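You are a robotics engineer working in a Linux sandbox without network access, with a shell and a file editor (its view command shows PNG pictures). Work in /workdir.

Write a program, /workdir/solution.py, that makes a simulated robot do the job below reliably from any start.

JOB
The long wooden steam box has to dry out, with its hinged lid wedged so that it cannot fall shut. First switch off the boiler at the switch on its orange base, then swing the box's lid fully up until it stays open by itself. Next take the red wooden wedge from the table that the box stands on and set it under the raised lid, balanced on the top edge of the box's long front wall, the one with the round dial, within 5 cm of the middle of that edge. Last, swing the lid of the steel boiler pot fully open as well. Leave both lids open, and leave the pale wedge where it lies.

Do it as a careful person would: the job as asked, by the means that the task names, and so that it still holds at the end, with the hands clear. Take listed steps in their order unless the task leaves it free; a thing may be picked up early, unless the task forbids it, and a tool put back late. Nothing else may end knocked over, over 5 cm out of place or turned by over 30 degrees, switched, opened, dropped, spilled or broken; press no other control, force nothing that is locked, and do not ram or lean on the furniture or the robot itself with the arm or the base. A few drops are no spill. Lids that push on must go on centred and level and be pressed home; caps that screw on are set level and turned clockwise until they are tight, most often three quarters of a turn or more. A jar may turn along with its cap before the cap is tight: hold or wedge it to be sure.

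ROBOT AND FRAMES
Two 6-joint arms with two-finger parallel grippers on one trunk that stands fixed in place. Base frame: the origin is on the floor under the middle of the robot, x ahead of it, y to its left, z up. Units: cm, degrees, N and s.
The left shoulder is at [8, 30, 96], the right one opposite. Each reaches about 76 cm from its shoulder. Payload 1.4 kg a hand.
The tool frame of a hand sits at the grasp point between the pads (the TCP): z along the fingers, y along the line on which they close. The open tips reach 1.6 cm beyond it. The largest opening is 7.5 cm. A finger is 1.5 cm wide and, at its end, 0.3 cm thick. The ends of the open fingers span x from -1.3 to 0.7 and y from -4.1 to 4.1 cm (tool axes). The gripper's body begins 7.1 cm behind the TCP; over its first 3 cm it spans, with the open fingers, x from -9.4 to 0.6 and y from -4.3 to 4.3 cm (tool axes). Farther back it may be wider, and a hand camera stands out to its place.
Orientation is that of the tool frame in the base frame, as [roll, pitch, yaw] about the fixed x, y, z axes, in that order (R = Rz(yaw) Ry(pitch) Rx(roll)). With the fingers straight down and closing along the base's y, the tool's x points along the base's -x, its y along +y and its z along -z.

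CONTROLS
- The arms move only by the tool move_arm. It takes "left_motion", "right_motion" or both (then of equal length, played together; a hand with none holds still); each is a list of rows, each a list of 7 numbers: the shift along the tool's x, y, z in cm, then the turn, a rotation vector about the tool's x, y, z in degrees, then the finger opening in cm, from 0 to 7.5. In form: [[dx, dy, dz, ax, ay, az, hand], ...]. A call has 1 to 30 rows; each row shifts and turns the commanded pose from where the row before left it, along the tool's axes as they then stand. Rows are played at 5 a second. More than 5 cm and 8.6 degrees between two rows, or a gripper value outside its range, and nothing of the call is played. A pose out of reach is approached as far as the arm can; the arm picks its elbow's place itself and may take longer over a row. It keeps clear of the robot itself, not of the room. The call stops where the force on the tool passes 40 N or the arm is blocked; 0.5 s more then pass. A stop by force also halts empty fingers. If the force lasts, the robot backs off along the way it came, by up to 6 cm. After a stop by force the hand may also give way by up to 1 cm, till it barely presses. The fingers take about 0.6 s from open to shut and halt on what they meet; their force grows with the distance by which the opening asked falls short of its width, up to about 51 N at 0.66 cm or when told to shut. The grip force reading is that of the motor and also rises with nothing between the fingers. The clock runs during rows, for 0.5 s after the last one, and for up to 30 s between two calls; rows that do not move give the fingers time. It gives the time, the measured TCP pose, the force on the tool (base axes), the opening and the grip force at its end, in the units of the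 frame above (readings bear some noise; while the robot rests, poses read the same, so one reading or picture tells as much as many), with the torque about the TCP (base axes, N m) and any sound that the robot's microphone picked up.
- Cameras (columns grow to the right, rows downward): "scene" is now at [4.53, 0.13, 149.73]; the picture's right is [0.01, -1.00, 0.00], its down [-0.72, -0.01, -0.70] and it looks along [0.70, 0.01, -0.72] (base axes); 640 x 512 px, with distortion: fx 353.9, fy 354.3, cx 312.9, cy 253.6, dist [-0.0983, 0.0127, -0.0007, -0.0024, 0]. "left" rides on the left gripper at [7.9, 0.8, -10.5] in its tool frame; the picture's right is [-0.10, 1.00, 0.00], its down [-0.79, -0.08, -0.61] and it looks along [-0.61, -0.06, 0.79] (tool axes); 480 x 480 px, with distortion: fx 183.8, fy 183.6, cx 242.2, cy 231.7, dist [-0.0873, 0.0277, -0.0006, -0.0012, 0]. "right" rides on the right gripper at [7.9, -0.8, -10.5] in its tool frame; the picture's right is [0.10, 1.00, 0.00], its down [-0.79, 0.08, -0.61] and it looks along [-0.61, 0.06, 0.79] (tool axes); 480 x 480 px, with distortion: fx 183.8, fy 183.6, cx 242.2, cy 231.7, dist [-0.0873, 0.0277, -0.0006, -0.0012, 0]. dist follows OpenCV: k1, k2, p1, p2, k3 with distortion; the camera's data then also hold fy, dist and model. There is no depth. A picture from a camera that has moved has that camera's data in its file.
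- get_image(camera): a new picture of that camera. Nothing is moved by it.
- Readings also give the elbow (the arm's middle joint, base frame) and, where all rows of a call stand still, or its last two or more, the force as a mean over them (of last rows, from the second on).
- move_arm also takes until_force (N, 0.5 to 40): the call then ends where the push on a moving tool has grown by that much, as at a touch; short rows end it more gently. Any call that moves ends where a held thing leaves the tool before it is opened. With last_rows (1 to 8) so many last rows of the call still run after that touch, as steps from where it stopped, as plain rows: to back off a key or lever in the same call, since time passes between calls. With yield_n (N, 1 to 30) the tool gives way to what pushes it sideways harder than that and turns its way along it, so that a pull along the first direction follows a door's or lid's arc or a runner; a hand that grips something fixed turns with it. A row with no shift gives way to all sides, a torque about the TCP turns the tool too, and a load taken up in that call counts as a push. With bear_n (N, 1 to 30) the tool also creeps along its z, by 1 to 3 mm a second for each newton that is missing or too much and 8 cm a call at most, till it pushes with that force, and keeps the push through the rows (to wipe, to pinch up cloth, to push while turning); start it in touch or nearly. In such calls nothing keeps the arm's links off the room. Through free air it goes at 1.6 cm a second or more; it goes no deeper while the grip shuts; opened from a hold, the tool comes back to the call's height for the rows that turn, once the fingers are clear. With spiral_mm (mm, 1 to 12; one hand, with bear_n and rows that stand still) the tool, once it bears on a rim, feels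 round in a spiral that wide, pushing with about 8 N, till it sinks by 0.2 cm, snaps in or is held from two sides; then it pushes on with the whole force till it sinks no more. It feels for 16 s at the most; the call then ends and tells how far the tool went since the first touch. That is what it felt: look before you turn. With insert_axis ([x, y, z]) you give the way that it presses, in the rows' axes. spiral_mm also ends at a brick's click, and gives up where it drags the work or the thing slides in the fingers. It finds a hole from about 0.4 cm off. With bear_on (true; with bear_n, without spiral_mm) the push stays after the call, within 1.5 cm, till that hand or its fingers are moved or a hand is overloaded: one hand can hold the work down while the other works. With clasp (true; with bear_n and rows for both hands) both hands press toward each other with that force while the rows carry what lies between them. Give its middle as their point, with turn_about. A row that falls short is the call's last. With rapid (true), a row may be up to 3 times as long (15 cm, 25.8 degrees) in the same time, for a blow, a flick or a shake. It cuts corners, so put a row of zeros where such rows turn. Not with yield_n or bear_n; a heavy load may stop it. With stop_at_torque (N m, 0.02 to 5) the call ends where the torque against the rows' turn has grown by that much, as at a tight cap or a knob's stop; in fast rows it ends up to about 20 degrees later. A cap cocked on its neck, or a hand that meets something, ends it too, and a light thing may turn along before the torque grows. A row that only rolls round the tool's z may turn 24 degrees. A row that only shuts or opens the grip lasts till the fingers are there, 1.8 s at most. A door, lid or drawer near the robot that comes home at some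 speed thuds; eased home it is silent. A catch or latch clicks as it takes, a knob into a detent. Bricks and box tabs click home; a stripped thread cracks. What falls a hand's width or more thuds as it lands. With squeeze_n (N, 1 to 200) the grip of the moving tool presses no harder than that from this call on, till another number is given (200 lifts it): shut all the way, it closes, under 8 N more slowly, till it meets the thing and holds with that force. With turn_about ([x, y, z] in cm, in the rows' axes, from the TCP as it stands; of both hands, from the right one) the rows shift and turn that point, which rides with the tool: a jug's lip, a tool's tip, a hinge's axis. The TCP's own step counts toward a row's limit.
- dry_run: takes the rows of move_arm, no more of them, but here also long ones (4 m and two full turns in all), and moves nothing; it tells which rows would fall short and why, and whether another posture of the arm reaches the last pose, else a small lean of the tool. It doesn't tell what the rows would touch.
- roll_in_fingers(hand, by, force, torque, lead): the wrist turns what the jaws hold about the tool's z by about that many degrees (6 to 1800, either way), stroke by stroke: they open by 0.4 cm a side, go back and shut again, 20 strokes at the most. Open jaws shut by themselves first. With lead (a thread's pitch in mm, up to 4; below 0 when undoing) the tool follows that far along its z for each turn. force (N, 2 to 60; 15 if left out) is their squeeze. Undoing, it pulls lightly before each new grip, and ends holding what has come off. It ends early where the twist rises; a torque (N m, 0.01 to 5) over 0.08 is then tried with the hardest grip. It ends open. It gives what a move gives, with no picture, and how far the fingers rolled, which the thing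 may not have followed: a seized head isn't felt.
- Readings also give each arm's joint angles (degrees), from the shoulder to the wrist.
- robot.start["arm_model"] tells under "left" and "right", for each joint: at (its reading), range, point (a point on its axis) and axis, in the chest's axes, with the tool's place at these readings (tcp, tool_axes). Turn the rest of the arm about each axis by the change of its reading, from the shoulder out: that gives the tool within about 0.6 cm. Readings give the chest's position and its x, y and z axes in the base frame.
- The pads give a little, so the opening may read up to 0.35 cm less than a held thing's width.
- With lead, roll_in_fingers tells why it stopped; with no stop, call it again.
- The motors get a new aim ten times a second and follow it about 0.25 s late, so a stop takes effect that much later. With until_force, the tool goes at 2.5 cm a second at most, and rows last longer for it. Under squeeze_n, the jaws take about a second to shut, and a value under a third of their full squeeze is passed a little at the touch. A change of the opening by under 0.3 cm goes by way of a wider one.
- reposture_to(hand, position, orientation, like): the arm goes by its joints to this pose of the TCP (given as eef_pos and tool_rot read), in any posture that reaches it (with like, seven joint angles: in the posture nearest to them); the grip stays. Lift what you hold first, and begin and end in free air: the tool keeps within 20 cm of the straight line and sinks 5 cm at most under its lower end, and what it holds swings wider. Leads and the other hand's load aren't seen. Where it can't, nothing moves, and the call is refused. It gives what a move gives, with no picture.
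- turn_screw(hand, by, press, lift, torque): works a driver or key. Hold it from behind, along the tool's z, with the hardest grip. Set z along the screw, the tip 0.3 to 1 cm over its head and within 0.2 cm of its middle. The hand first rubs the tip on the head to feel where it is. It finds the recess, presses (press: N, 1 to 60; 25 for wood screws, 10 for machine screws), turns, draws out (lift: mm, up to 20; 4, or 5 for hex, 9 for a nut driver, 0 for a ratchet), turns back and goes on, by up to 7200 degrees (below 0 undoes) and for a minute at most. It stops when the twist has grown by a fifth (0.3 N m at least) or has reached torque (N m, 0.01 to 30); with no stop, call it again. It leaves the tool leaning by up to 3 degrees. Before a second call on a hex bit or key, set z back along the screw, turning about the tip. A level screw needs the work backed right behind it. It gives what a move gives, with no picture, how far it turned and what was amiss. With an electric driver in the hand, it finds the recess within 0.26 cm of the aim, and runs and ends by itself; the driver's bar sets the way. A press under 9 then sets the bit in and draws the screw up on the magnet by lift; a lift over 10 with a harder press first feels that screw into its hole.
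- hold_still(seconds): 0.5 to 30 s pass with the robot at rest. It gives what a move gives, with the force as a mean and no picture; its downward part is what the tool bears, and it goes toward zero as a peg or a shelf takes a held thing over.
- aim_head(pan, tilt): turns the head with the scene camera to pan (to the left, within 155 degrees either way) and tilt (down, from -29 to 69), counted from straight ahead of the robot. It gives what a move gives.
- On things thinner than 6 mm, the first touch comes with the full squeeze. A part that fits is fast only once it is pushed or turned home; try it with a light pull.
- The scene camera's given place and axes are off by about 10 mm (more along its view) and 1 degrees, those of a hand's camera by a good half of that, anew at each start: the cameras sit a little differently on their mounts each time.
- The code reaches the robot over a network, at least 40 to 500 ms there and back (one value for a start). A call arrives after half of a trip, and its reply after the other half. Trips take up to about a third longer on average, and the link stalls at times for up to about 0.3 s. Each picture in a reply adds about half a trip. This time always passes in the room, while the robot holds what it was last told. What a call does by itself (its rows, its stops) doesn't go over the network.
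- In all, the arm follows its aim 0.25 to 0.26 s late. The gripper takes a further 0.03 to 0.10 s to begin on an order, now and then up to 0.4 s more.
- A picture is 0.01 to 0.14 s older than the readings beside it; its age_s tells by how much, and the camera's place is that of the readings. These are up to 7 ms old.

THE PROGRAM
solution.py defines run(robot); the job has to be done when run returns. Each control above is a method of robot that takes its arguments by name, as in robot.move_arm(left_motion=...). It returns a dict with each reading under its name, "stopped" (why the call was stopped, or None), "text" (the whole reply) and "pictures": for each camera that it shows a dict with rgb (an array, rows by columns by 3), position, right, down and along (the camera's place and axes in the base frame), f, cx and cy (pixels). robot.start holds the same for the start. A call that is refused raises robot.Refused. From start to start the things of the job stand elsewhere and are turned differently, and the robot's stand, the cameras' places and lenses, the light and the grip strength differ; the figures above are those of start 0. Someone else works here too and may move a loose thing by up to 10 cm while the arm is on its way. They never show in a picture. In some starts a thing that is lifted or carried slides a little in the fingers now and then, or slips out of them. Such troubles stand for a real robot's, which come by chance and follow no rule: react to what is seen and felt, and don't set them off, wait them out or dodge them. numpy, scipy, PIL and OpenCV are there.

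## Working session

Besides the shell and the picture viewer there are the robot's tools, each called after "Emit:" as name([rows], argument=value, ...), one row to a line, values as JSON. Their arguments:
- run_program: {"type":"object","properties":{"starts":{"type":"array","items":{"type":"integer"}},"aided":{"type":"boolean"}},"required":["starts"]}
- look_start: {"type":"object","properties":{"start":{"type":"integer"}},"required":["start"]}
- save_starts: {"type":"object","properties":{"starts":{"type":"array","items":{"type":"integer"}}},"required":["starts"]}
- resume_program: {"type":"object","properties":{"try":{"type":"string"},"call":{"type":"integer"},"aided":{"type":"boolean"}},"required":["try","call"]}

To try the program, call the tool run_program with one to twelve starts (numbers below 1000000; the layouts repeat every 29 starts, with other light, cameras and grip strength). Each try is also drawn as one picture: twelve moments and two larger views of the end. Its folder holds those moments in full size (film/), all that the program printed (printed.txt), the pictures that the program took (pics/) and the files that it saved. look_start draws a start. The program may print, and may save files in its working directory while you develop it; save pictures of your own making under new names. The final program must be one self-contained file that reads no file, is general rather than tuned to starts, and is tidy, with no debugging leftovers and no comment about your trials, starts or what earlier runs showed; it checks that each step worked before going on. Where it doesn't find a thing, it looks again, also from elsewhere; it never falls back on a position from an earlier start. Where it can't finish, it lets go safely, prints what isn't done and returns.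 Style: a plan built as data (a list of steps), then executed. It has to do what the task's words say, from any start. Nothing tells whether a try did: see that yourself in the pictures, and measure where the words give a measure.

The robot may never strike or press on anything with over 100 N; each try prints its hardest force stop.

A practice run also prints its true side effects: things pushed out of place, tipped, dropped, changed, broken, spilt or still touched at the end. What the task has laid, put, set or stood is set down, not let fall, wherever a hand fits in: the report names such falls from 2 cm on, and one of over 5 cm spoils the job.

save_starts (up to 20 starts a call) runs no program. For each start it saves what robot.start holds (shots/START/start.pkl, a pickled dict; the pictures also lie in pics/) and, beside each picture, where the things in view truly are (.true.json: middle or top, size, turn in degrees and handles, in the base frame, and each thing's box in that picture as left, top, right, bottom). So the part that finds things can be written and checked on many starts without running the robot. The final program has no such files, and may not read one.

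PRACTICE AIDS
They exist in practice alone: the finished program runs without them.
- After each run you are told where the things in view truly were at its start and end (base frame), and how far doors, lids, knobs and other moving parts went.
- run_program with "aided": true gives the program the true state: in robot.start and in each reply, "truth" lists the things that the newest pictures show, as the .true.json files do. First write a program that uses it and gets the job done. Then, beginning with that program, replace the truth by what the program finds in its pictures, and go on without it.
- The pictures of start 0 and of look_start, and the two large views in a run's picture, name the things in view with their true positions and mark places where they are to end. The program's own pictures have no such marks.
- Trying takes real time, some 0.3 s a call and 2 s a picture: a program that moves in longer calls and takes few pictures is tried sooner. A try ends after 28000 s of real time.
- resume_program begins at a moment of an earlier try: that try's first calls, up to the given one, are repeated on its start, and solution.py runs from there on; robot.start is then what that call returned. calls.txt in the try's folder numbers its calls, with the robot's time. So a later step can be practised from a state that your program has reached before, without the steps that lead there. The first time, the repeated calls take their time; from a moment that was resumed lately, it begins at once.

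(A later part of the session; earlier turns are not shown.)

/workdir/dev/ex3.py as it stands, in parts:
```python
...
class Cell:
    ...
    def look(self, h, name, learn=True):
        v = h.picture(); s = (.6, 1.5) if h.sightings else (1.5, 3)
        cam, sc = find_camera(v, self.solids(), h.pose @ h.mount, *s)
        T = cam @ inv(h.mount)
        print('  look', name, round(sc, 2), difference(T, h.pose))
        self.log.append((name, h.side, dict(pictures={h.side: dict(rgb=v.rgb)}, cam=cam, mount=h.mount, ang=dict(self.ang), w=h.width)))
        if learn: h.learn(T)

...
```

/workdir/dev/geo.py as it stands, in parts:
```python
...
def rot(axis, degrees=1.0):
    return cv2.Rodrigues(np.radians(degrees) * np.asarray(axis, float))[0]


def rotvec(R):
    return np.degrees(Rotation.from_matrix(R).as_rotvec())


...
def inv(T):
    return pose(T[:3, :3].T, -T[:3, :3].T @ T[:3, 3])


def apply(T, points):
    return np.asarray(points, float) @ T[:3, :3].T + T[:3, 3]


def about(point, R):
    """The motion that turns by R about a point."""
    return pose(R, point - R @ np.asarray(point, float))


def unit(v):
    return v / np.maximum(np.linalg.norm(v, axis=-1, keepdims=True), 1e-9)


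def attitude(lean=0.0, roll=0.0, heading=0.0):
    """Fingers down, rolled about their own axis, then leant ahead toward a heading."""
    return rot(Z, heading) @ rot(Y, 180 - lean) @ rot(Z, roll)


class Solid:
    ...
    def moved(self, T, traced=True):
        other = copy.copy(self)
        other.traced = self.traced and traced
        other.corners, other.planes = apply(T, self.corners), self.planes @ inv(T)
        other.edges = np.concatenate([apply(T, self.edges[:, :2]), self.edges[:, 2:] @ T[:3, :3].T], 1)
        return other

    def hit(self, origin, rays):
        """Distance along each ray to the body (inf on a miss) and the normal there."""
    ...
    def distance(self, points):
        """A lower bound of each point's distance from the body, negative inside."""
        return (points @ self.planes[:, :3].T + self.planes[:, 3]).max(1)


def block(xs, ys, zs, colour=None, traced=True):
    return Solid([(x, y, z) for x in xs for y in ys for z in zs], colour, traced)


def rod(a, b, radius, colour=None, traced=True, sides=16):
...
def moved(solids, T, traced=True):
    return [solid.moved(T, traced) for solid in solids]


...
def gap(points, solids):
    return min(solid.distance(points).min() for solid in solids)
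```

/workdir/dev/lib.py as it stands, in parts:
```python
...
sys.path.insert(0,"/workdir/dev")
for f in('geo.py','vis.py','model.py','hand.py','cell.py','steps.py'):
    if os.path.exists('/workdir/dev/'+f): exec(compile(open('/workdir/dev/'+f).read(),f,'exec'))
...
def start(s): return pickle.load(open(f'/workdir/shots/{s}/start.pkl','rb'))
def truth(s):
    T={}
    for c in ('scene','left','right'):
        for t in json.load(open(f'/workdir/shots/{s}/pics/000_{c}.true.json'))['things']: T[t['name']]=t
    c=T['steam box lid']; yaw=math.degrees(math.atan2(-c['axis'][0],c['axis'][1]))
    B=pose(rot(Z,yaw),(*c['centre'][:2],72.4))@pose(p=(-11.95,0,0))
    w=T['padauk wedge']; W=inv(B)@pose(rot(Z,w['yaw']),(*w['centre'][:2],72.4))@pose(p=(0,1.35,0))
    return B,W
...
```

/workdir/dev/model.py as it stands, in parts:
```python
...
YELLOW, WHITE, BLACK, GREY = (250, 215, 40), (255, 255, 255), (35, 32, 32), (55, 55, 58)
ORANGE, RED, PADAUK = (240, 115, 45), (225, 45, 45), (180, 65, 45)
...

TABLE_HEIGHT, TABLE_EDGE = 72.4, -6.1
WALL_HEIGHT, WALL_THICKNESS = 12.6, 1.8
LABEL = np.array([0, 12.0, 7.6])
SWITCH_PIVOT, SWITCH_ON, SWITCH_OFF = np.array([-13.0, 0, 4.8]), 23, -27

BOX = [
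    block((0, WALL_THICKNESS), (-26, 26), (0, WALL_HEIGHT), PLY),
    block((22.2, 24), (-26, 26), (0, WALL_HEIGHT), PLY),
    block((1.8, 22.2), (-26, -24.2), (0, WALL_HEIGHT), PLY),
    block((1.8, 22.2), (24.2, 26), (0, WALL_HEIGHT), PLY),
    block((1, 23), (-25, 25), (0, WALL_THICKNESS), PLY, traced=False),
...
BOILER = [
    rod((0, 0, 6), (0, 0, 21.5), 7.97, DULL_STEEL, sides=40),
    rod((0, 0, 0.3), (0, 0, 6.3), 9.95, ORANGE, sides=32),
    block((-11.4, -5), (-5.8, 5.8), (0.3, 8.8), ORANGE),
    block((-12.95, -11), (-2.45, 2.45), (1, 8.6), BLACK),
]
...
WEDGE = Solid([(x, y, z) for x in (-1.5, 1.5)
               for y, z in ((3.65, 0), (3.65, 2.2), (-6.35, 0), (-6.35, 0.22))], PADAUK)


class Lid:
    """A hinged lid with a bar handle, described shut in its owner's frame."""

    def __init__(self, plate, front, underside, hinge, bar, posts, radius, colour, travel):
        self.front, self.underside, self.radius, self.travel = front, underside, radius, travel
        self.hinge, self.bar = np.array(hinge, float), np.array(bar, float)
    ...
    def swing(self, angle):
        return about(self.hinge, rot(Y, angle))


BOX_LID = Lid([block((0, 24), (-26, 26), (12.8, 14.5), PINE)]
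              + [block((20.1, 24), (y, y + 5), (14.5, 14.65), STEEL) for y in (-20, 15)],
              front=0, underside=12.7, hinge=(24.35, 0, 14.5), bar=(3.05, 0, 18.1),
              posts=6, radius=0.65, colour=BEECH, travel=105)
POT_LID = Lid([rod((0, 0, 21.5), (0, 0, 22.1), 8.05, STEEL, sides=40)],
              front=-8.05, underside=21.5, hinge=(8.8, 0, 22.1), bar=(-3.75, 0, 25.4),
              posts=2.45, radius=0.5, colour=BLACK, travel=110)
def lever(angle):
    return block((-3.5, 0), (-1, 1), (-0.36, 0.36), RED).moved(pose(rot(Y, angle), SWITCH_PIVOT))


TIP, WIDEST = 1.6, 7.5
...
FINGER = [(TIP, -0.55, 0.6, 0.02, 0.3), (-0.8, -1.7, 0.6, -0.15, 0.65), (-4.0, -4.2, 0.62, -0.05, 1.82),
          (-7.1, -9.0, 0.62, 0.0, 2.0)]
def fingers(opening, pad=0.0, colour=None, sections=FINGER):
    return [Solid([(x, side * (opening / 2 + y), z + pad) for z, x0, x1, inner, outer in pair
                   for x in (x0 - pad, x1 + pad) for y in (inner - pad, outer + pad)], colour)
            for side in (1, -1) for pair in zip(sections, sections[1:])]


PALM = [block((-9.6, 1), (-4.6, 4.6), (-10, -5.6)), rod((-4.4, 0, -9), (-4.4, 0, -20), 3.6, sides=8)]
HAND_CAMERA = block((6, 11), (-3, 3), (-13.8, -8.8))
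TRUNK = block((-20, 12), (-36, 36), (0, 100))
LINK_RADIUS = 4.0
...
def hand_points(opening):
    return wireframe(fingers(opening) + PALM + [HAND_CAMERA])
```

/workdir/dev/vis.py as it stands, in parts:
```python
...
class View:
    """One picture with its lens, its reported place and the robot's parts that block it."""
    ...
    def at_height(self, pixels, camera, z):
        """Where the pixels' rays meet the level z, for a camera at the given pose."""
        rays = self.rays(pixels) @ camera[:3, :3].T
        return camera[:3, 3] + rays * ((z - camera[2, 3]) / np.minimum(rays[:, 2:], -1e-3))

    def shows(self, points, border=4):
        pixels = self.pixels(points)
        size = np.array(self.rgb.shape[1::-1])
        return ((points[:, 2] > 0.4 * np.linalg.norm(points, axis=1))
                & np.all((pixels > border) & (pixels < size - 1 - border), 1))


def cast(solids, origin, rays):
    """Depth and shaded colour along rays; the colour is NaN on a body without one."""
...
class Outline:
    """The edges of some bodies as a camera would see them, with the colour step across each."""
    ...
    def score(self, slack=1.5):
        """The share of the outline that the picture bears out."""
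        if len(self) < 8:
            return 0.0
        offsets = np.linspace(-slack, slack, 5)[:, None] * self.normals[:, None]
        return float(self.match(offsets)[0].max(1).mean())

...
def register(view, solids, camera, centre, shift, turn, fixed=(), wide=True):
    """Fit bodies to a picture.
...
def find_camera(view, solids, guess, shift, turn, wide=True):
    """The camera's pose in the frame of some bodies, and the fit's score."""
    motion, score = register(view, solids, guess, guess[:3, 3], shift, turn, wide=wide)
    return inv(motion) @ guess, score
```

```bash
cd /workdir/dev && cat > hand.py <<'E'


# ------------------------------------------------------------------- hands


class Failed(Exception):
    """A step could not be done, or was seen not to have worked."""


def difference(a, b):
    """Shift and turn that lead from pose b to pose a."""
    return np.r_[a[:3, 3] - b[:3, 3], rotvec(a[:3, :3] @ b[:3, :3].T)]


def nudged(T, change):
    return pose(rot(change[3:]) @ T[:3, :3], T[:3, 3] + change[:3])


class Arm:
    """The kinematics of one arm, in the base frame."""

    JOINTS = [0, 1, 3, 4, 5, 6]
    GIVE = np.degrees(0.01 / np.array([80, 80, 80, 10, 10, 10]))  # degrees for each N cm

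    def __init__(self, start, side):
        model = {key: np.array(value, float) for key, value in start["arm_model"][side].items()}
        chest = pose(np.array(start["chest axes"], float).T, start["chest position"])
        self.home = model["at"][self.JOINTS]
        self.low, self.high = model["range"][self.JOINTS].T + [[3], [-3]]
        self.points = apply(chest, model["point"][self.JOINTS])
        self.axes = unit(model["axis"][self.JOINTS] @ chest[:3, :3].T)
        self.tool = chest @ pose(Rotation.from_matrix(model["tool_axes"].T).as_matrix(), model["tcp"])

    def chain(self, q):
        """The tool's pose, and the point and axis of each joint."""
        T, points, axes = np.eye(4), [], []
        for point, axis, turn in zip(self.points, self.axes, q - self.home):
            points.append(apply(T, point))
            axes.append(T[:3, :3] @ axis)
            T = T @ about(point, rot(axis, turn))
        return T @ self.tool, np.array(points), np.array(axes)

    def jacobian(self, q):
        T, points, axes = self.chain(q)
        return T, np.c_[np.radians(np.cross(axes, T[:3, 3] - points)), axes].T

    def solve(self, goal, near):
        """Joint angles that reach the goal, if possible near the given ones; else None."""
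        weights = np.array([1, 1, 1, 0.35, 0.35, 0.35])
        for q in (near, self.home):
            for _ in range(25):
                T, J = self.jacobian(q)
                miss, J = difference(goal, T) * weights, J * weights[:, None]
                if np.linalg.norm(miss) < 0.03:
                    return q
                step = np.linalg.solve(J.T @ J + 2e-4 * np.eye(6), J.T @ miss)
                q = np.clip(q + step * min(1, 20 / np.abs(step).max()), self.low, self.high)
        return None


class Hand:
    """One gripper. It is led by poses in the box's frame, and learns from its camera where it truly is."""

    def __init__(self, cell, side):
        self.cell, self.side = cell, side
        self.outward = 1 if side == "left" else -1
        self.arm = Arm(cell.robot.start, side)
        self.aim, self.opening = self.joints, WIDEST
        self.given_mount = inv(self.arm.chain(self.joints)[0]) @ View(cell.robot.start["pictures"][side]).pose
        self.mount, self.mount_score = self.given_mount, 0.3
        self.sightings, self.fit = [], []

    @property
    def joints(self):
        return np.array(self.cell.readings[self.side + "_joint angles"], float)[Arm.JOINTS]

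    @property
    def width(self):
        return max(float(self.cell.readings[self.side + "_gripper_width"]), 0.0)

    # -- where the hand truly is

    def _posture(self, q):
        """Joint angles, with how offsets of the joints, the camera's mount and the box move the tool there."""
        T, J = self.arm.jacobian(q)
        yaw = np.r_[np.radians(np.cross(Z, T[:3, 3] - self.cell.box[:3, 3])), Z]
        return q, np.c_[J * [1, 1, 1, 2, 2, 2], np.r_[np.zeros((3, 3)), 0.6 * T[:3, :3]],
                        np.eye(6)[:, :3] * [1.2, 1.2, 0.3], yaw]

    @staticmethod
    def _covariance(a, b):
        near = math.exp(-0.5 * np.sum(((a[0] - b[0]) / 30) ** 2))
        return a[1] @ b[1].T + near * np.diag(np.repeat([0.2, 0.4], 3) ** 2)

    def error(self, q):
        """The true pose less the read one, by regression on the sightings so far."""
        here = self._posture(q)
        return sum((self._covariance(here, there) @ weight for there, weight in self.fit), np.zeros(6))

    def learn(self, camera):
        """Take in that the camera was seen to be at this pose."""
        self.sightings = [s for s in self.sightings if np.abs(s[0] - self.joints).max() > 3]
        self.sightings.append((self.joints, camera))
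        postures = [self._posture(q) for q, _ in self.sightings]
        errors = [difference(self.cell.box @ seen @ inv(self.mount), self.arm.chain(q)[0])
                  for q, seen in self.sightings]
        gram = np.block([[self._covariance(a, b) for b in postures] for a in postures])
        noise = np.diag(np.tile(np.repeat([0.07, 0.3], 3) ** 2, len(postures)))
        self.fit = list(zip(postures, np.linalg.solve(gram + noise, np.concatenate(errors)).reshape(-1, 6)))

    def pose_at(self, q):
        return inv(self.cell.box) @ nudged(self.arm.chain(q)[0], self.error(q))

    @property
    def pose(self):
        return self.pose_at(self.joints)

    def picture(self):
        """A new picture. Where it shows the fingers wide open, they tell how the camera sits on the hand."""
        view = View(self.cell.robot.get_image(camera=self.side)["pictures"][self.side])
        if self.width > WIDEST - 0.15 and self.mount_score < 0.75:
            solids = fingers(WIDEST, 0, GREY, FINGER[:3]) + [block((-10, 0.8), (-8, 8), (-7, -3.8))]
            mount, score = find_camera(view, solids, self.given_mount, 0.6, 0.7)
            note('calib', self.side, round(score, 2), difference(mount, self.given_mount))  #D
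            if score > self.mount_score:
                self.mount, self.mount_score = mount, score
        view.blockers = moved(PALM + fingers(self.width, 0.35), inv(self.mount))
        return view

    def solids(self):
        """The arm as it stands, roughly, in the base frame."""
        T, points, _ = self.arm.chain(self.joints)
        links = [rod(a, b, LINK_RADIUS + 1, sides=8) for a, b in zip(points, points[1:])]
        return links + moved(PALM + fingers(self.width, 1) + [HAND_CAMERA], T)

    def clearance(self, q, obstacles):
        """How near the hand and the forearm come to any obstacle."""
        joints = apply(inv(self.cell.box), self.arm.chain(q)[1])
        forearm = np.linspace(joints[2:-1], joints[3:], 6).reshape(-1, 3)
        return min(gap(apply(self.pose_at(q), hand_points(self.opening)), obstacles),
                   gap(forearm, obstacles) - LINK_RADIUS)

    # -- motion

    def route(self, poses):
        """Joint angles that truly reach each of the poses in turn, or None."""
        q, route = self.aim, []
        for goal in poses:
            for _ in range(2):
                q = self.arm.solve(nudged(self.cell.box @ goal, -self.error(q)), q)
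                if q is None:
                    return None
            route.append(q)
        return route

    def play(self, route, opening=None, pace=3.0, rest=0):
        """Run through joint angles, at `pace` cm a row at the most."""
        self.opening = self.opening if opening is None else opening
        rows, q, T = [], self.aim, self.arm.chain(self.aim)[0]
        for goal in list(route) + [route[-1]] * rest:
            coarse = [self.arm.chain(p)[0] for p in np.linspace(q, goal, 9)]
            strides = np.array([difference(b, a) for a, b in zip(coarse, coarse[1:])]).reshape(-1, 2, 3)
            count = math.ceil(8 * (np.linalg.norm(strides, axis=2) / [pace, 2.5 * pace]).max() + 1e-6)
            for q in np.linspace(q, goal, count + 1)[1:]:
                step = inv(T) @ self.arm.chain(q)[0]
                T = T @ step
                rows.append(([*step[:3, 3].tolist(), *rotvec(step[:3, :3]).tolist(), float(self.opening)], q))
        for first in range(0, len(rows), 30):
            part = rows[first:first + 30]
            reply = self.cell.call("move_arm", **{self.side + "_motion": [row for row, _ in part]})
            self.aim = self.joints if reply["stopped"] else part[-1][1]
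            if reply["stopped"]:
                raise Failed(f"the {self.side} arm was stopped: {reply['stopped']}")

    def move(self, *poses, force=(0, 0, 0), **options):
        """Go through the poses, aiming so far past them that the soft joints push with the force."""
        route = self.route(poses)
        if route is None:
            raise Failed(f"the {self.side} hand cannot reach")
        torques = [np.degrees(self.arm.jacobian(q)[1][:3]).T @ self.cell.box[:3, :3] @ force for q in route]
        self.play(np.clip(route + Arm.GIVE * torques, self.arm.low, self.arm.high), **options)

    def grip(self, opening):
        self.play([self.aim], opening, rest=1)

    def settle(self, goal, within=0.12):
        """Take up what friction has left between the hand and a goal in free air."""
        route = self.route([goal])
        for _ in range(5):
            if route is None or np.linalg.norm(difference(goal, self.pose)[:3]) < within:
                break
            self.play([route[0] + np.clip(self.aim - self.joints, -2, 2)], pace=1)
        note('settled', difference(self.pose, goal), 'dq', self.aim - self.joints)  #D
E
cat > cell.py <<'E'


# ------------------------------------------------------------ the work cell

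Wedge = namedtuple("Wedge", "shape pose")


class Cell:
    """The robot, and what it knows so far of the things before it."""

    def __init__(self, robot):
        self.robot, self.readings = robot, robot.start
        self.box = np.eye(4)     # in the base frame
        self.boiler = np.eye(4)  # like all else, in the box's frame
        self.switch = SWITCH_ON
        self.angles = {BOX_LID: 0.0, POT_LID: 0.0}
        self.wedge = None
        self.hands = [Hand(self, side) for side in ("left", "right")]
        self.hand = self.hands[0]

    def call(self, control, **arguments):
        try:
            self.readings = getattr(self.robot, control)(**arguments)
        except self.robot.Refused as refusal:
            raise Failed(f"{control} was refused: {refusal}") from refusal
        called(self)  #D
        return self.readings

    def frame(self, lid):
        return self.boiler if lid is POT_LID else np.eye(4)

    def lid_solids(self, lid):
        return moved(lid.solids, self.frame(lid) @ lid.swing(self.angles[lid]))

    def box_solids(self):
        return BOX + self.lid_solids(BOX_LID)

    def boiler_solids(self):
        return moved(BOILER + [lever(self.switch)], self.boiler) + self.lid_solids(POT_LID)

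    def solids(self):
        return self.box_solids() + self.boiler_solids()

    # -- looking

    def scene(self):
        view = View(self.robot.get_image(camera="scene")["pictures"]["scene"])
        view.blockers = [solid.moved(inv(view.pose)) for hand in self.hands for solid in hand.solids()]
        return view

    def overview(self):
        """A picture from the head, and where it was taken from."""
        view = self.scene()
        camera = find_camera(view, self.solids(), inv(self.box) @ view.pose, 1.2, 1.2)[0]
        keep('scene', view, self.solids(), camera)  #D
        return view, camera

    def fit_boiler(self, view, camera, shift, turn):
        motion, score = register(view, self.boiler_solids(), camera, self.boiler[:3, 3],
                                 (shift, shift, 0), (0, 0, turn), self.box_solids(), wide=shift > 1)
        self.boiler = motion @ self.boiler
        note('boiler', round(score, 2), self.boiler[:2, 3], rotvec(self.boiler[:3, :3])[2:])  #D
        return score

    def look(self, held=None):
        """A picture from the working hand, and where it was taken from. The hand learns from it."""
        hand = self.hand
        view = hand.picture()
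        if held:
            view.blockers.append(held.shape.moved(inv(hand.mount) @ held.pose))
        fits = []
        for shift, turn in [(0.5, 1.2)] * bool(hand.sightings) + [(1.3, 2.5), (2, 4)]:
            fits.append(find_camera(view, self.solids(), hand.pose @ hand.mount, shift, turn))
            if fits[-1][1] > 0.45:
                break
        camera, score = max(fits, key=lambda fit: fit[1])
        note('look', keep(hand.side, view, self.solids(), camera), [round(f[1], 2) for f in fits], difference(camera @ inv(hand.mount), hand.pose))  #D
        if score < 0.3:
            raise Failed(f"the {hand.side} camera does not make out the bench")
        hand.learn(camera)
        if gap(camera[None, :3, 3], self.boiler_solids()) < gap(camera[None, :3, 3], BOX[:1]) + 5:
            self.fit_boiler(view, camera, 0.2, 0.7)
        return view, camera

    # -- getting about

    def choose(self, place, ways):
        """Set the hand nearest to a place to work, in the first of its ways (lists of poses) that it reaches."""
        place = apply(self.box, place)
        for hand in sorted(self.hands, key=lambda hand: np.linalg.norm(hand.arm.points[1] - place)):
            for way, poses in ways(hand):
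                route = hand.route(poses)
                trunk = [TRUNK.moved(inv(self.box))]
                if route and all(hand.clearance(q, trunk) > 0 for q in route):
                    note('chose', hand.side, way if isinstance(way, tuple) else '')  #D
                    if hand is not self.hand:
                        self.rest()
                    self.hand = hand
                    return way
        raise Failed("neither hand reaches there")

    def travel(self, goal):
        """Bring the working hand to a pose through free air, by a detour if need be."""
        hand, ends = self.hand, (self.hand.pose, goal)
        obstacles = self.solids() + [TRUNK.moved(inv(self.box))]
        obstacles += [s.moved(inv(self.box)) for other in self.hands if other is not hand for s in other.solids()]
        if self.wedge:
            obstacles.append(self.wedge.shape.moved(self.wedge.pose))
        for shift in DETOURS:
            route = hand.route([pose(p=shift) @ end for end in ends] + [goal])
            if route:
                gaps = [hand.clearance(q, obstacles) for a, b in zip([hand.aim] + route, route)
                        for q in np.linspace(a, b, 2 + int(np.abs(b - a).max() / 4))]
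                if min(gaps) > min(3, gaps[0], gaps[-1]) - 0.4:
                    note('travel', shift, np.array([gaps[0], min(gaps), gaps[-1]]))  #D
                    return hand.play(route)
        raise Failed(f"the {hand.side} hand has no free way")

    def rest(self):
        """Draw the working hand back to its own side, clear of everything."""
        if self.hand.sightings:
            self.travel(inv(self.box) @ pose(attitude(20), (33, 30 * self.hand.outward, 98)))


DETOURS = [(0, 0, 0), (-3, 0, 3), (0, 0, 7), (-7, 0, 0), (-7, 0, 9), (0, 0, 15), (-14, 0, 4)]


def find_bench(cell, view):
    """Place the box and the boiler from a picture of the head's camera. Returns whether both were seen."""
    cell.boiler = pose(p=BOILER_SIDE)
    solids, guesses = cell.solids(), []
    for hues, mark in ((YELLOWS, LABEL), (ORANGES, apply(cell.boiler, BOILER_FACE))):
        for pixels in view.blobs(hues, 25):
            spot = view.at_height(pixels, view.pose, TABLE_HEIGHT + mark[2]).mean(0)
            if np.linalg.norm(spot[:2]) < 100:
                bearing = math.degrees(math.atan2(spot[1], spot[0]))
                boxes = [pose(rot(Z, bearing + turn), spot) @ pose(p=-mark) for turn in range(-72, 73, 6)]
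                guesses.append(max(((Outline(view, solids, inv(box) @ view.pose, 8).score(7), inv(box) @ view.pose)
                                    for box in boxes), key=lambda guess: guess[0]))
    fits = []
    for _, camera in sorted(guesses, key=lambda guess: -guess[0])[:4]:
        motion, _ = register(view, solids, camera, np.array([5, -10, 8]), (2.5, 2.5, 1), (1, 1, 4))
        fits.append(find_camera(view, cell.box_solids() + moved(cell.boiler_solids(), np.eye(4), False),
                                inv(motion) @ camera, 1, 1))
        if fits[-1][1] > 0.65:
            break
    camera, score = max(fits, key=lambda fit: fit[1], default=(None, 0))
    note('bench', [round(g[0], 2) for g in guesses], [round(f[1], 2) for f in fits])  #D
    if score < 0.5:
        return False
    box = view.pose @ inv(camera)
    cell.box = pose(rot(Z, math.degrees(math.atan2(box[1, 0], box[0, 0]))), (*box[:2, 3], TABLE_HEIGHT))
    return cell.fit_boiler(view, camera, 3, 6) > 0.4


def spot_wedge(cell, view, camera):
    """The red wedge in a picture, on whichever surface of the bench it lies; else None."""
    solids, best, best_merit = cell.solids(), None, 0.0
    for pixels in view.blobs(REDS, 40):
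        pixels = pixels[::1 + len(pixels) // 400]
        rays = view.rays(pixels) @ camera[:3, :3].T
        depth = cast(solids, camera[:3, 3], rays)[0]
        for level, area, tilt in SURFACES:
            points = view.at_height(pixels, camera, level + 1)
            middle = points.mean(0)
            spread, axes = np.linalg.eigh(np.cov(points[:, :2].T))
            hidden = np.mean(depth < np.linalg.norm(points - camera[:3, 3], axis=1) - 1)
            if area.distance(middle[None])[0] > 2 or hidden > 0.4 or not 1.1 < math.sqrt(spread[1]) < 5:
                continue
            heading = math.degrees(math.atan2(-axes[0, 1], axes[1, 1]))
            for shape, end in itertools.product(WEDGE_LYING, (0, 180)):
                guess = pose(rot(Z, heading + end), (*middle[:2], level)) @ pose(p=(0, 0.8, 0))
                motion, score = register(view, [shape.moved(guess)], camera, middle,
                                         (1.2, 1.2, 0.05 * tilt), (tilt, tilt, 8), solids)
                covered = np.isfinite(shape.moved(motion @ guess).hit(camera[:3, 3], rays)[0]).mean()
                quiet('wedge?', level, WEDGE_LYING.index(shape), end, round(score, 2), round(covered, 2))  #D
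                if score > 0.4 and covered > 0.6 and score + covered > best_merit:
                    best, best_merit = Wedge(shape, motion @ guess), score + covered
    if best: note('wedge', keep('wedge', view, [best.shape.moved(best.pose)] + moved(solids, np.eye(4), False), camera), round(best_merit, 2), WEDGE_LYING.index(best.shape), best.pose[:3, 3], rotvec(best.pose[:3, :3]), 'true', true_wedge())  #D
    return best
E
python3 - <<'E'
v=open('/workdir/dev/vis.py').read()
v=v.replace('''    def shows(self, points, border=4):''','''    def blobs(self, hues, least):
        """The pixels of each patch of a colour, given as its lowest and highest hue, saturation and value."""
        hsv = cv2.cvtColor(cv2.GaussianBlur(self.rgb, (0, 0), 0.7), cv2.COLOR_RGB2HSV)
        mask = cv2.morphologyEx(cv2.inRange(hsv, *hues), cv2.MORPH_CLOSE, np.ones((3, 3), np.uint8))
        count, labels, stats, _ = cv2.connectedComponentsWithStats(mask)
        return [np.argwhere(labels == k)[:, ::-1] for k in range(1, count) if stats[k, cv2.CC_STAT_AREA] >= least]

    def shows(self, points, border=4):''')
v=v.replace("offsets = np.linspace(-slack, slack, 5)[:, None]","offsets = np.arange(-slack, slack + 0.1, 0.75)[:, None]")
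open('/workdir/dev/vis.py','w').write(v)
m=open('/workdir/dev/model.py').read()
m=m.replace('''
TABLE_HEIGHT, TABLE_EDGE''','''YELLOWS = (19, 125, 110), (30, 255, 255)
ORANGES = (8, 150, 90), (13, 255, 255)
REDS = (0, 130, 50), (9, 255, 255)

TABLE_HEIGHT, TABLE_EDGE''')
m=m.replace('''LABEL = np.array([0, 12.0, 7.6])
''','''LABEL, BOILER_FACE = np.array([0, 12, 7.6]), np.array([-8, 0, 5.5])
BOILER_SIDE = (12, -41, 0)  # where its short hose has the boiler stand, give or take a few cm
''')
m=m.replace('''(-6.35, 0.22))], PADAUK)
''','''(-6.35, 0.22))], PADAUK)
WEDGE_LYING = [WEDGE, WEDGE.moved(pose(rot(Z, 5.6) @ rot(Y, 90), (-0.74, 0, 1.5)))]  # flat, or on its side
# Where it can lie (the table, the front wall, the rack in the box): height, extent and how far out of level.
SURFACES = [(level, block(xs, ys, (level, level + 2)), tilt) for level, xs, ys, tilt in (
    (0, (TABLE_EDGE, 29), (-54.9, 27.1), 1),
    (WALL_HEIGHT, (0.8, 1.0), (-26, 26), 1),
    (3.2, (3, 21), (-23, 23), 10))]
''')
open('/workdir/dev/model.py','w').write(m)
E
cat > debug.py <<'E'

import pickle, time
np.set_printoptions(suppress=True, precision=2, linewidth=200)
LOG, PICS, TRUTH, NOW = [], [], {}, [0, 0]
ECHO = False
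def note(*a):
    LOG.append('%5.1f c%d ' % tuple(NOW) + ' '.join(str(x) for x in a))
    if ECHO: print(*a)
def quiet(*a):
    LOG.append('        . ' + ' '.join(str(x) for x in a))
def keep(name, view, solids, camera):
    PICS.append((name, dict(rgb=view.rgb, K=view.K, dist=view.dist, blockers=[s.corners for s in view.blockers]), [(s.corners, s.colour, s.traced) for s in solids], camera))
    return '#%d' % (len(PICS) - 1)
def called(cell):
    r = cell.readings
    NOW[0] = r.get('time_s', 0); NOW[1] += 1
    TRUTH.update({x['name']: x for x in r.get('truth') or []})
    if r.get('heard') or r.get('stopped'): note('!!', r.get('heard'), r.get('stopped'))
def true_now(lid):
    return TRUTH.get('steam box lid' if lid is BOX_LID else 'boiler lid', {}).get('now')
def true_wedge():
    if 'padauk wedge' not in TRUTH or 'steam box lid' not in TRUTH: return None
    c, w = TRUTH['steam box lid'], TRUTH['padauk wedge']
    B = pose(rot(Z, math.degrees(math.atan2(-c['axis'][0], c['axis'][1]))), c['pivot']) @ pose(p=(-24.35, 13, -14.5))
    W = inv(B) @ pose(rot(Z, w['yaw']), w['centre']) @ pose(p=(0, 1.35, -1.1))
    return np.r_[W[:3, 3], rotvec(W[:3, :3])[2], w['tilt']]
def dump():
    open('log.txt', 'w').write('\n'.join(LOG) + '\n')
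    pickle.dump(PICS, open('log.pkl', 'wb'))
E
sed -i "s/'geo.py','vis.py'/'geo.py','debug.py','vis.py'/" lib.py
cat >> lib.py <<'E'
class Fake:
    class Refused(Exception): pass
    def __init__(s,k): s.start=start(k)
    def get_image(s,camera): return s.start
E
cat > /tmp/a.py <<'E'
exec(open('/workdir/dev/lib.py').read())
for k in map(int,sys.argv[1:]):
    c=Cell(Fake(k)); B,W=truth(k); t=time.time(); LOG.clear()
    v=c.scene(); ok=find_bench(c,v); t1=time.time()
    print(k,ok,difference(c.box,B)[[0,1,5]],*[l[9:] for l in LOG],round(t1-t,1)); LOG.clear()
    w=spot_wedge(c,*c.overview())
    print('     wedge',w and (WEDGE_LYING.index(w.shape),difference(w.pose,W)),[l[17:] for l in LOG if '?' in l],round(time.time()-t1,1))
E
export OMP_NUM_THREADS=1 OPENBLAS_NUM_THREADS=1; python3 /tmp/a.py $(seq 0 14) > /tmp/o1 2>&1 & python3 /tmp/a.py $(seq 15 28) >/tmp/o2 2>&1; wait; cat /tmp/o1 /tmp/o2
```

```text
0 True [ 0.91  0.41 -0.24] bench [0.57, 0.55, 0.57] [0.72] boiler 0.76 [ 11.89 -40.96] [-0.11] 3.6
     wedge (0, array([-0.07,  0.  ,  0.  , -0.02, -0.08, -1.07])) ['0 0 0 0.89 1.0', '0 0 180 0.89 0.9', '0 1 0 0.62 0.73', '0 1 180 0.67 0.81'] 0.8
1 True [ 1.15 -0.85  0.14] bench [0.72, 0.49, 0.55, 0.24] [0.73] boiler 0.71 [ 11.93 -41.1 ] [-0.51] 4.2
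     wedge (0, array([-0.12,  0.06, -0.  , -0.05, -0.3 ,  0.17])) ['0 0 0 0.91 1.0', '0 0 180 0.8 0.89', '0 1 0 0.61 0.73', '0 1 180 0.62 0.78'] 1.1
2 True [-0.56 -1.31 -0.08] bench [0.76, 0.54] [0.75] boiler 0.71 [ 11.91 -41.1 ] [-0.03] 2.8
     wedge (0, array([-0.13,  0.03,  0.  , -0.04, -0.23, -0.37])) ['0 0 0 0.88 1.0', '0 0 180 0.79 0.88', '0 1 0 0.64 0.76', '0 1 180 0.58 0.79'] 0.8
3 True [-0.11 -0.96  0.12] bench [0.71, 0.42, 0.47] [0.73] boiler 0.69 [ 11.96 -41.07] [0.23] 3.7
     wedge (0, array([-0.12,  0.05, -0.  , -0.04, -0.32,  0.11])) ['0 0 0 0.88 1.0', '0 0 180 0.76 0.9', '0 1 0 0.6 0.74', '0 1 180 0.6 0.75'] 0.9
4 True [0.11 1.77 0.36] bench [0.65, 0.49, 0.51] [0.72] boiler 0.65 [ 11.88 -41.07] [-0.27] 3.6
     wedge (0, array([-0.11,  0.01,  0.  , -0.01, -0.26, -0.08])) ['0 0 0 0.85 1.0', '0 0 180 0.79 0.88', '0 1 0 0.6 0.77', '0 1 180 0.59 0.77'] 0.9
5 True [0.71 0.4  0.02] bench [0.7, 0.51, 0.51] [0.73] boiler 0.63 [ 11.87 -41.07] [0.06] 3.5
     wedge (0, array([-0.12,  0.02, -0.  , -0.04, -0.29,  0.04])) ['0 0 0 0.88 1.0', '0 0 180 0.79 0.87', '0 1 0 0.51 0.79', '0 1 180 0.55 0.78'] 0.9
6 True [0.61 1.71 0.54] bench [0.67, 0.51, 0.52] [0.68] boiler 0.66 [ 11.86 -41.03] [-0.28] 3.5
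     wedge (0, array([-0.13,  0.01, -0.  , -0.06, -0.21,  0.07])) ['0 0 0 0.85 0.99', '0 0 180 0.79 0.89', '0 1 0 0.65 0.78', '0 1 180 0.63 0.76'] 0.9
7 True [ 0.51 -0.55  0.54] bench [0.79, 0.57] [0.76] boiler 0.77 [ 11.89 -41.08] [-0.] 2.6
     wedge (0, array([-0.09,  0.04,  0.  , -0.03, -0.17, -0.47])) ['0 0 0 0.9 1.0', '0 0 180 0.84 0.92', '0 1 0 0.56 0.8', '0 1 180 0.69 0.79'] 0.9
8 True [ 2.29 -0.25 -0.19] bench [0.72, 0.54, 0.47, 0.45] [0.75] boiler 0.72 [ 11.95 -41.06] [-0.01] 4.5
     wedge (0, array([-0.11,  0.05, -0.  , -0.06, -0.28, -0.17])) ['0 0 0 0.89 1.0', '0 0 180 0.84 0.9', '0 1 0 0.66 0.75', '0 1 180 0.63 0.78'] 0.9
9 True [ 1.11 -0.74 -0.04] bench [0.7, 0.54, 0.54, 0.5] [0.72] boiler 0.78 [ 11.86 -41.06] [0.08] 4.5
     wedge (0, array([-0.11,  0.03, -0.  , -0.05, -0.29, -0.1 ])) ['0 0 0 0.92 1.0', '0 0 180 0.85 0.88', '0 1 0 0.67 0.73', '0 1 180 0.67 0.76'] 0.9
10 True [-0.8   0.9  -0.25] bench [0.59, 0.58, 0.63] [0.75] boiler 0.74 [ 11.92 -41.01] [-0.08] 3.5
     wedge (0, array([-0.13,  0.06, -0.  , -0.06, -0.2 , -0.03])) ['0 0 0 0.91 1.0', '0 0 180 0.87 0.89', '0 1 0 0.65 0.8', '0 1 180 0.74 0.78'] 0.9
11 True [-1.15  0.88  0.07] bench [0.69, 0.57, 0.22, 0.22] [0.73] boiler 0.72 [ 11.85 -41.08] [-0.43] 4.2
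     wedge (0, array([-0.11,  0.09, -0.  , -0.04, -0.06, -1.02])) ['0 0 0 0.9 1.0', '0 0 180 0.89 0.91', '0 1 0 0.67 0.78', '0 1 180 0.8 0.83'] 0.8
12 True [-2.6   0.22 -0.38] bench [0.75, 0.47, 0.63, 0.32, 0.33] [0.71] boiler 0.77 [ 11.88 -41.01] [-0.25] 5.2
     wedge (0, array([-0.12,  0.08,  0.  , -0.01, -0.28,  0.07])) ['0 0 0 0.9 1.0', '0 0 180 0.8 0.88', '0 1 0 0.6 0.73', '0 1 180 0.65 0.8'] 1.0
13 True [-0.37  0.1   0.37] bench [0.73, 0.58, 0.57] [0.72] boiler 0.78 [ 11.83 -41.05] [-0.22] 3.5
     wedge (0, array([-0.12,  0.  , -0.  , -0.06, -0.25,  0.04])) ['0 0 0 0.91 0.99', '0 0 180 0.88 0.88', '0 1 0 0.71 0.77', '0 1 180 0.68 0.77'] 0.9
14 True [0.59 2.28 0.62] bench [0.67, 0.48, 0.53] [0.74] boiler 0.68 [ 11.89 -41.07] [-0.37] 3.7
     wedge (0, array([-0.07,  0.06, -0.  , -0.03, -0.16, -0.53])) ['0 0 0 0.89 0.99', '0 0 180 0.82 0.85', '0 1 0 0.54 0.76', '0 1 180 0.64 0.76'] 0.9
15 True [-0.55  2.51 -0.06] bench [0.75, 0.5, 0.53] [0.73] boiler 0.72 [ 11.92 -41.06] [-0.23] 3.5
     wedge (0, array([-0.09,  0.08,  0.  , -0.04, -0.13, -0.47])) ['0 0 0 0.87 0.99', '0 0 180 0.79 0.87', '0 1 0 0.57 0.75', '0 1 180 0.65 0.77'] 0.8
16 True [1.32 1.81 0.12] bench [0.7, 0.54, 0.56] [0.74] boiler 0.76 [ 11.94 -41.09] [-0.24] 3.5
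     wedge (0, array([-0.11, -0.01, -0.  , -0.04, -0.14, -0.04])) ['0 0 0 0.9 0.99', '0 0 180 0.83 0.85', '0 1 0 0.56 0.78', '0 1 180 0.66 0.76'] 0.9
17 True [ 0.37 -0.96 -1.07] bench [0.73, 0.52, 0.42] [0.72] boiler 0.71 [ 11.89 -41.08] [-0.08] 3.7
     wedge (0, array([-0.08,  0.18, -0.  , -0.02, -0.11, -0.33])) ['0 0 0 0.88 1.0', '0 0 180 0.87 0.92', '0 1 0 0.62 0.77', '0 1 180 0.55 0.59'] 0.8
18 True [ 2.7   0.54 -0.52] bench [0.7, 0.49, 0.48] [0.71] boiler 0.83 [ 11.8  -40.94] [-0.53] 3.7
     wedge (0, array([-0.12, -0.01, -0.  , -0.09, -0.22,  0.27])) ['0 0 0 0.89 1.0', '0 0 180 0.8 0.9', '0 1 0 0.64 0.81', '0 1 180 0.59 0.83'] 1.0
19 True [-0.42  0.15 -0.45] bench [0.73, 0.54, 0.51, 0.49] [0.71] boiler 0.7 [ 11.9  -41.03] [-0.1] 3.8
     wedge (0, array([-0.11,  0.06,  0.  , -0.03, -0.22,  0.1 ])) ['0 0 0 0.9 0.99', '0 0 180 0.85 0.86', '0 1 0 0.69 0.73', '0 1 180 0.68 0.74'] 0.8
20 True [-0.33 -0.11 -0.12] bench [0.68, 0.53, 0.51, 0.48] [0.72] boiler 0.73 [ 11.89 -41.07] [-0.26] 3.9
     wedge (0, array([-0.13,  0.06, -0.  , -0.03, -0.24,  0.02])) ['0 0 0 0.89 1.0', '0 0 180 0.85 0.89', '0 1 0 0.68 0.75', '0 1 180 0.67 0.75'] 0.9
21 True [-1.95  1.49  0.46] bench [0.65, 0.53, 0.55, 0.31, 0.3] [0.74] boiler 0.74 [ 11.87 -41.01] [-0.12] 5.0
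     wedge (0, array([-0.13,  0.09, -0.  , -0.03, -0.28, -0.01])) ['0 0 0 0.88 1.0', '0 0 180 0.78 0.89', '0 1 0 0.59 0.77', '0 1 180 0.61 0.8'] 0.9
22 True [ 0.46  0.13 -1.18] bench [0.68, 0.55, 0.56] [0.72] boiler 0.76 [ 11.93 -41.04] [-0.29] 3.5
     wedge (0, array([-0.12,  0.02, -0.  , -0.04, -0.2 ,  0.08])) ['0 0 0 0.92 0.98', '0 0 180 0.88 0.87', '0 1 0 0.71 0.71', '0 1 180 0.7 0.72'] 0.9
23 True [-1.04  0.96  1.02] bench [0.72, 0.52, 0.47] [0.72] boiler 0.68 [ 11.9  -41.07] [0.13] 3.5
     wedge (0, array([-0.13,  0.1 , -0.  , -0.03, -0.16, -0.09])) ['0 0 0 0.87 0.99', '0 0 180 0.86 0.87', '0 1 0 0.41 0.49', '0 1 180 0.54 0.64'] 0.9
24 True [-0.63  0.45  0.52] bench [0.77, 0.56] [0.74] boiler 0.73 [ 11.72 -40.96] [0.22] 2.8
     wedge (0, array([-0.09, -0.1 , -0.  , -0.07, -0.17, -0.76])) ['0 0 0 0.9 1.0', '0 0 180 0.86 0.9', '0 1 0 0.58 0.83', '0 1 180 0.7 0.77'] 0.9
25 True [0.54 2.9  0.9 ] bench [0.66, 0.46, 0.52] [0.73] boiler 0.67 [ 11.88 -41.03] [-0.27] 3.5
     wedge (0, array([-0.05,  0.71,  0.  , -0.03, -0.04, -1.05])) ['0 0 0 0.85 0.96', '0 0 180 0.86 0.88', '0 1 0 0.57 0.77', '0 1 180 0.6 0.74'] 0.8
26 True [ 3.01 -2.95 -1.14] bench [0.74, 0.43, 0.51] [0.74] boiler 0.64 [ 11.92 -41.02] [1.56] 3.7
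     wedge (0, array([-0.1 ,  0.04, -0.  , -0.05, -0.18, -0.09])) ['0 0 0 0.84 0.99', '0 0 180 0.77 0.88', '0 1 0 0.55 0.8', '0 1 180 0.53 0.79'] 0.9
27 True [0.36 1.23 0.26] bench [0.52, 0.56, 0.6, 0.34] [0.7] boiler 0.76 [ 11.82 -41.04] [-0.25] 4.4
     wedge (0, array([-0.11,  0.01,  0.  , -0.02, -0.21, -0.17])) ['0 0 0 0.9 1.0', '0 0 180 0.86 0.89', '0 1 0 0.65 0.84', '0 1 180 0.68 0.8'] 0.9
28 True [1.8  0.61 0.13] bench [0.76, 0.55, 0.58] [0.74] boiler 0.73 [ 11.96 -41.09] [-0.3] 3.4
     wedge (0, array([-0.15,  0.05,  0.  , -0.01, -0.14, -0.33])) ['0 0 0 0.9 1.0', '0 0 180 0.78 0.9', '0 1 0 0.73 0.78', '0 1 180 0.67 0.79'] 0.8
```

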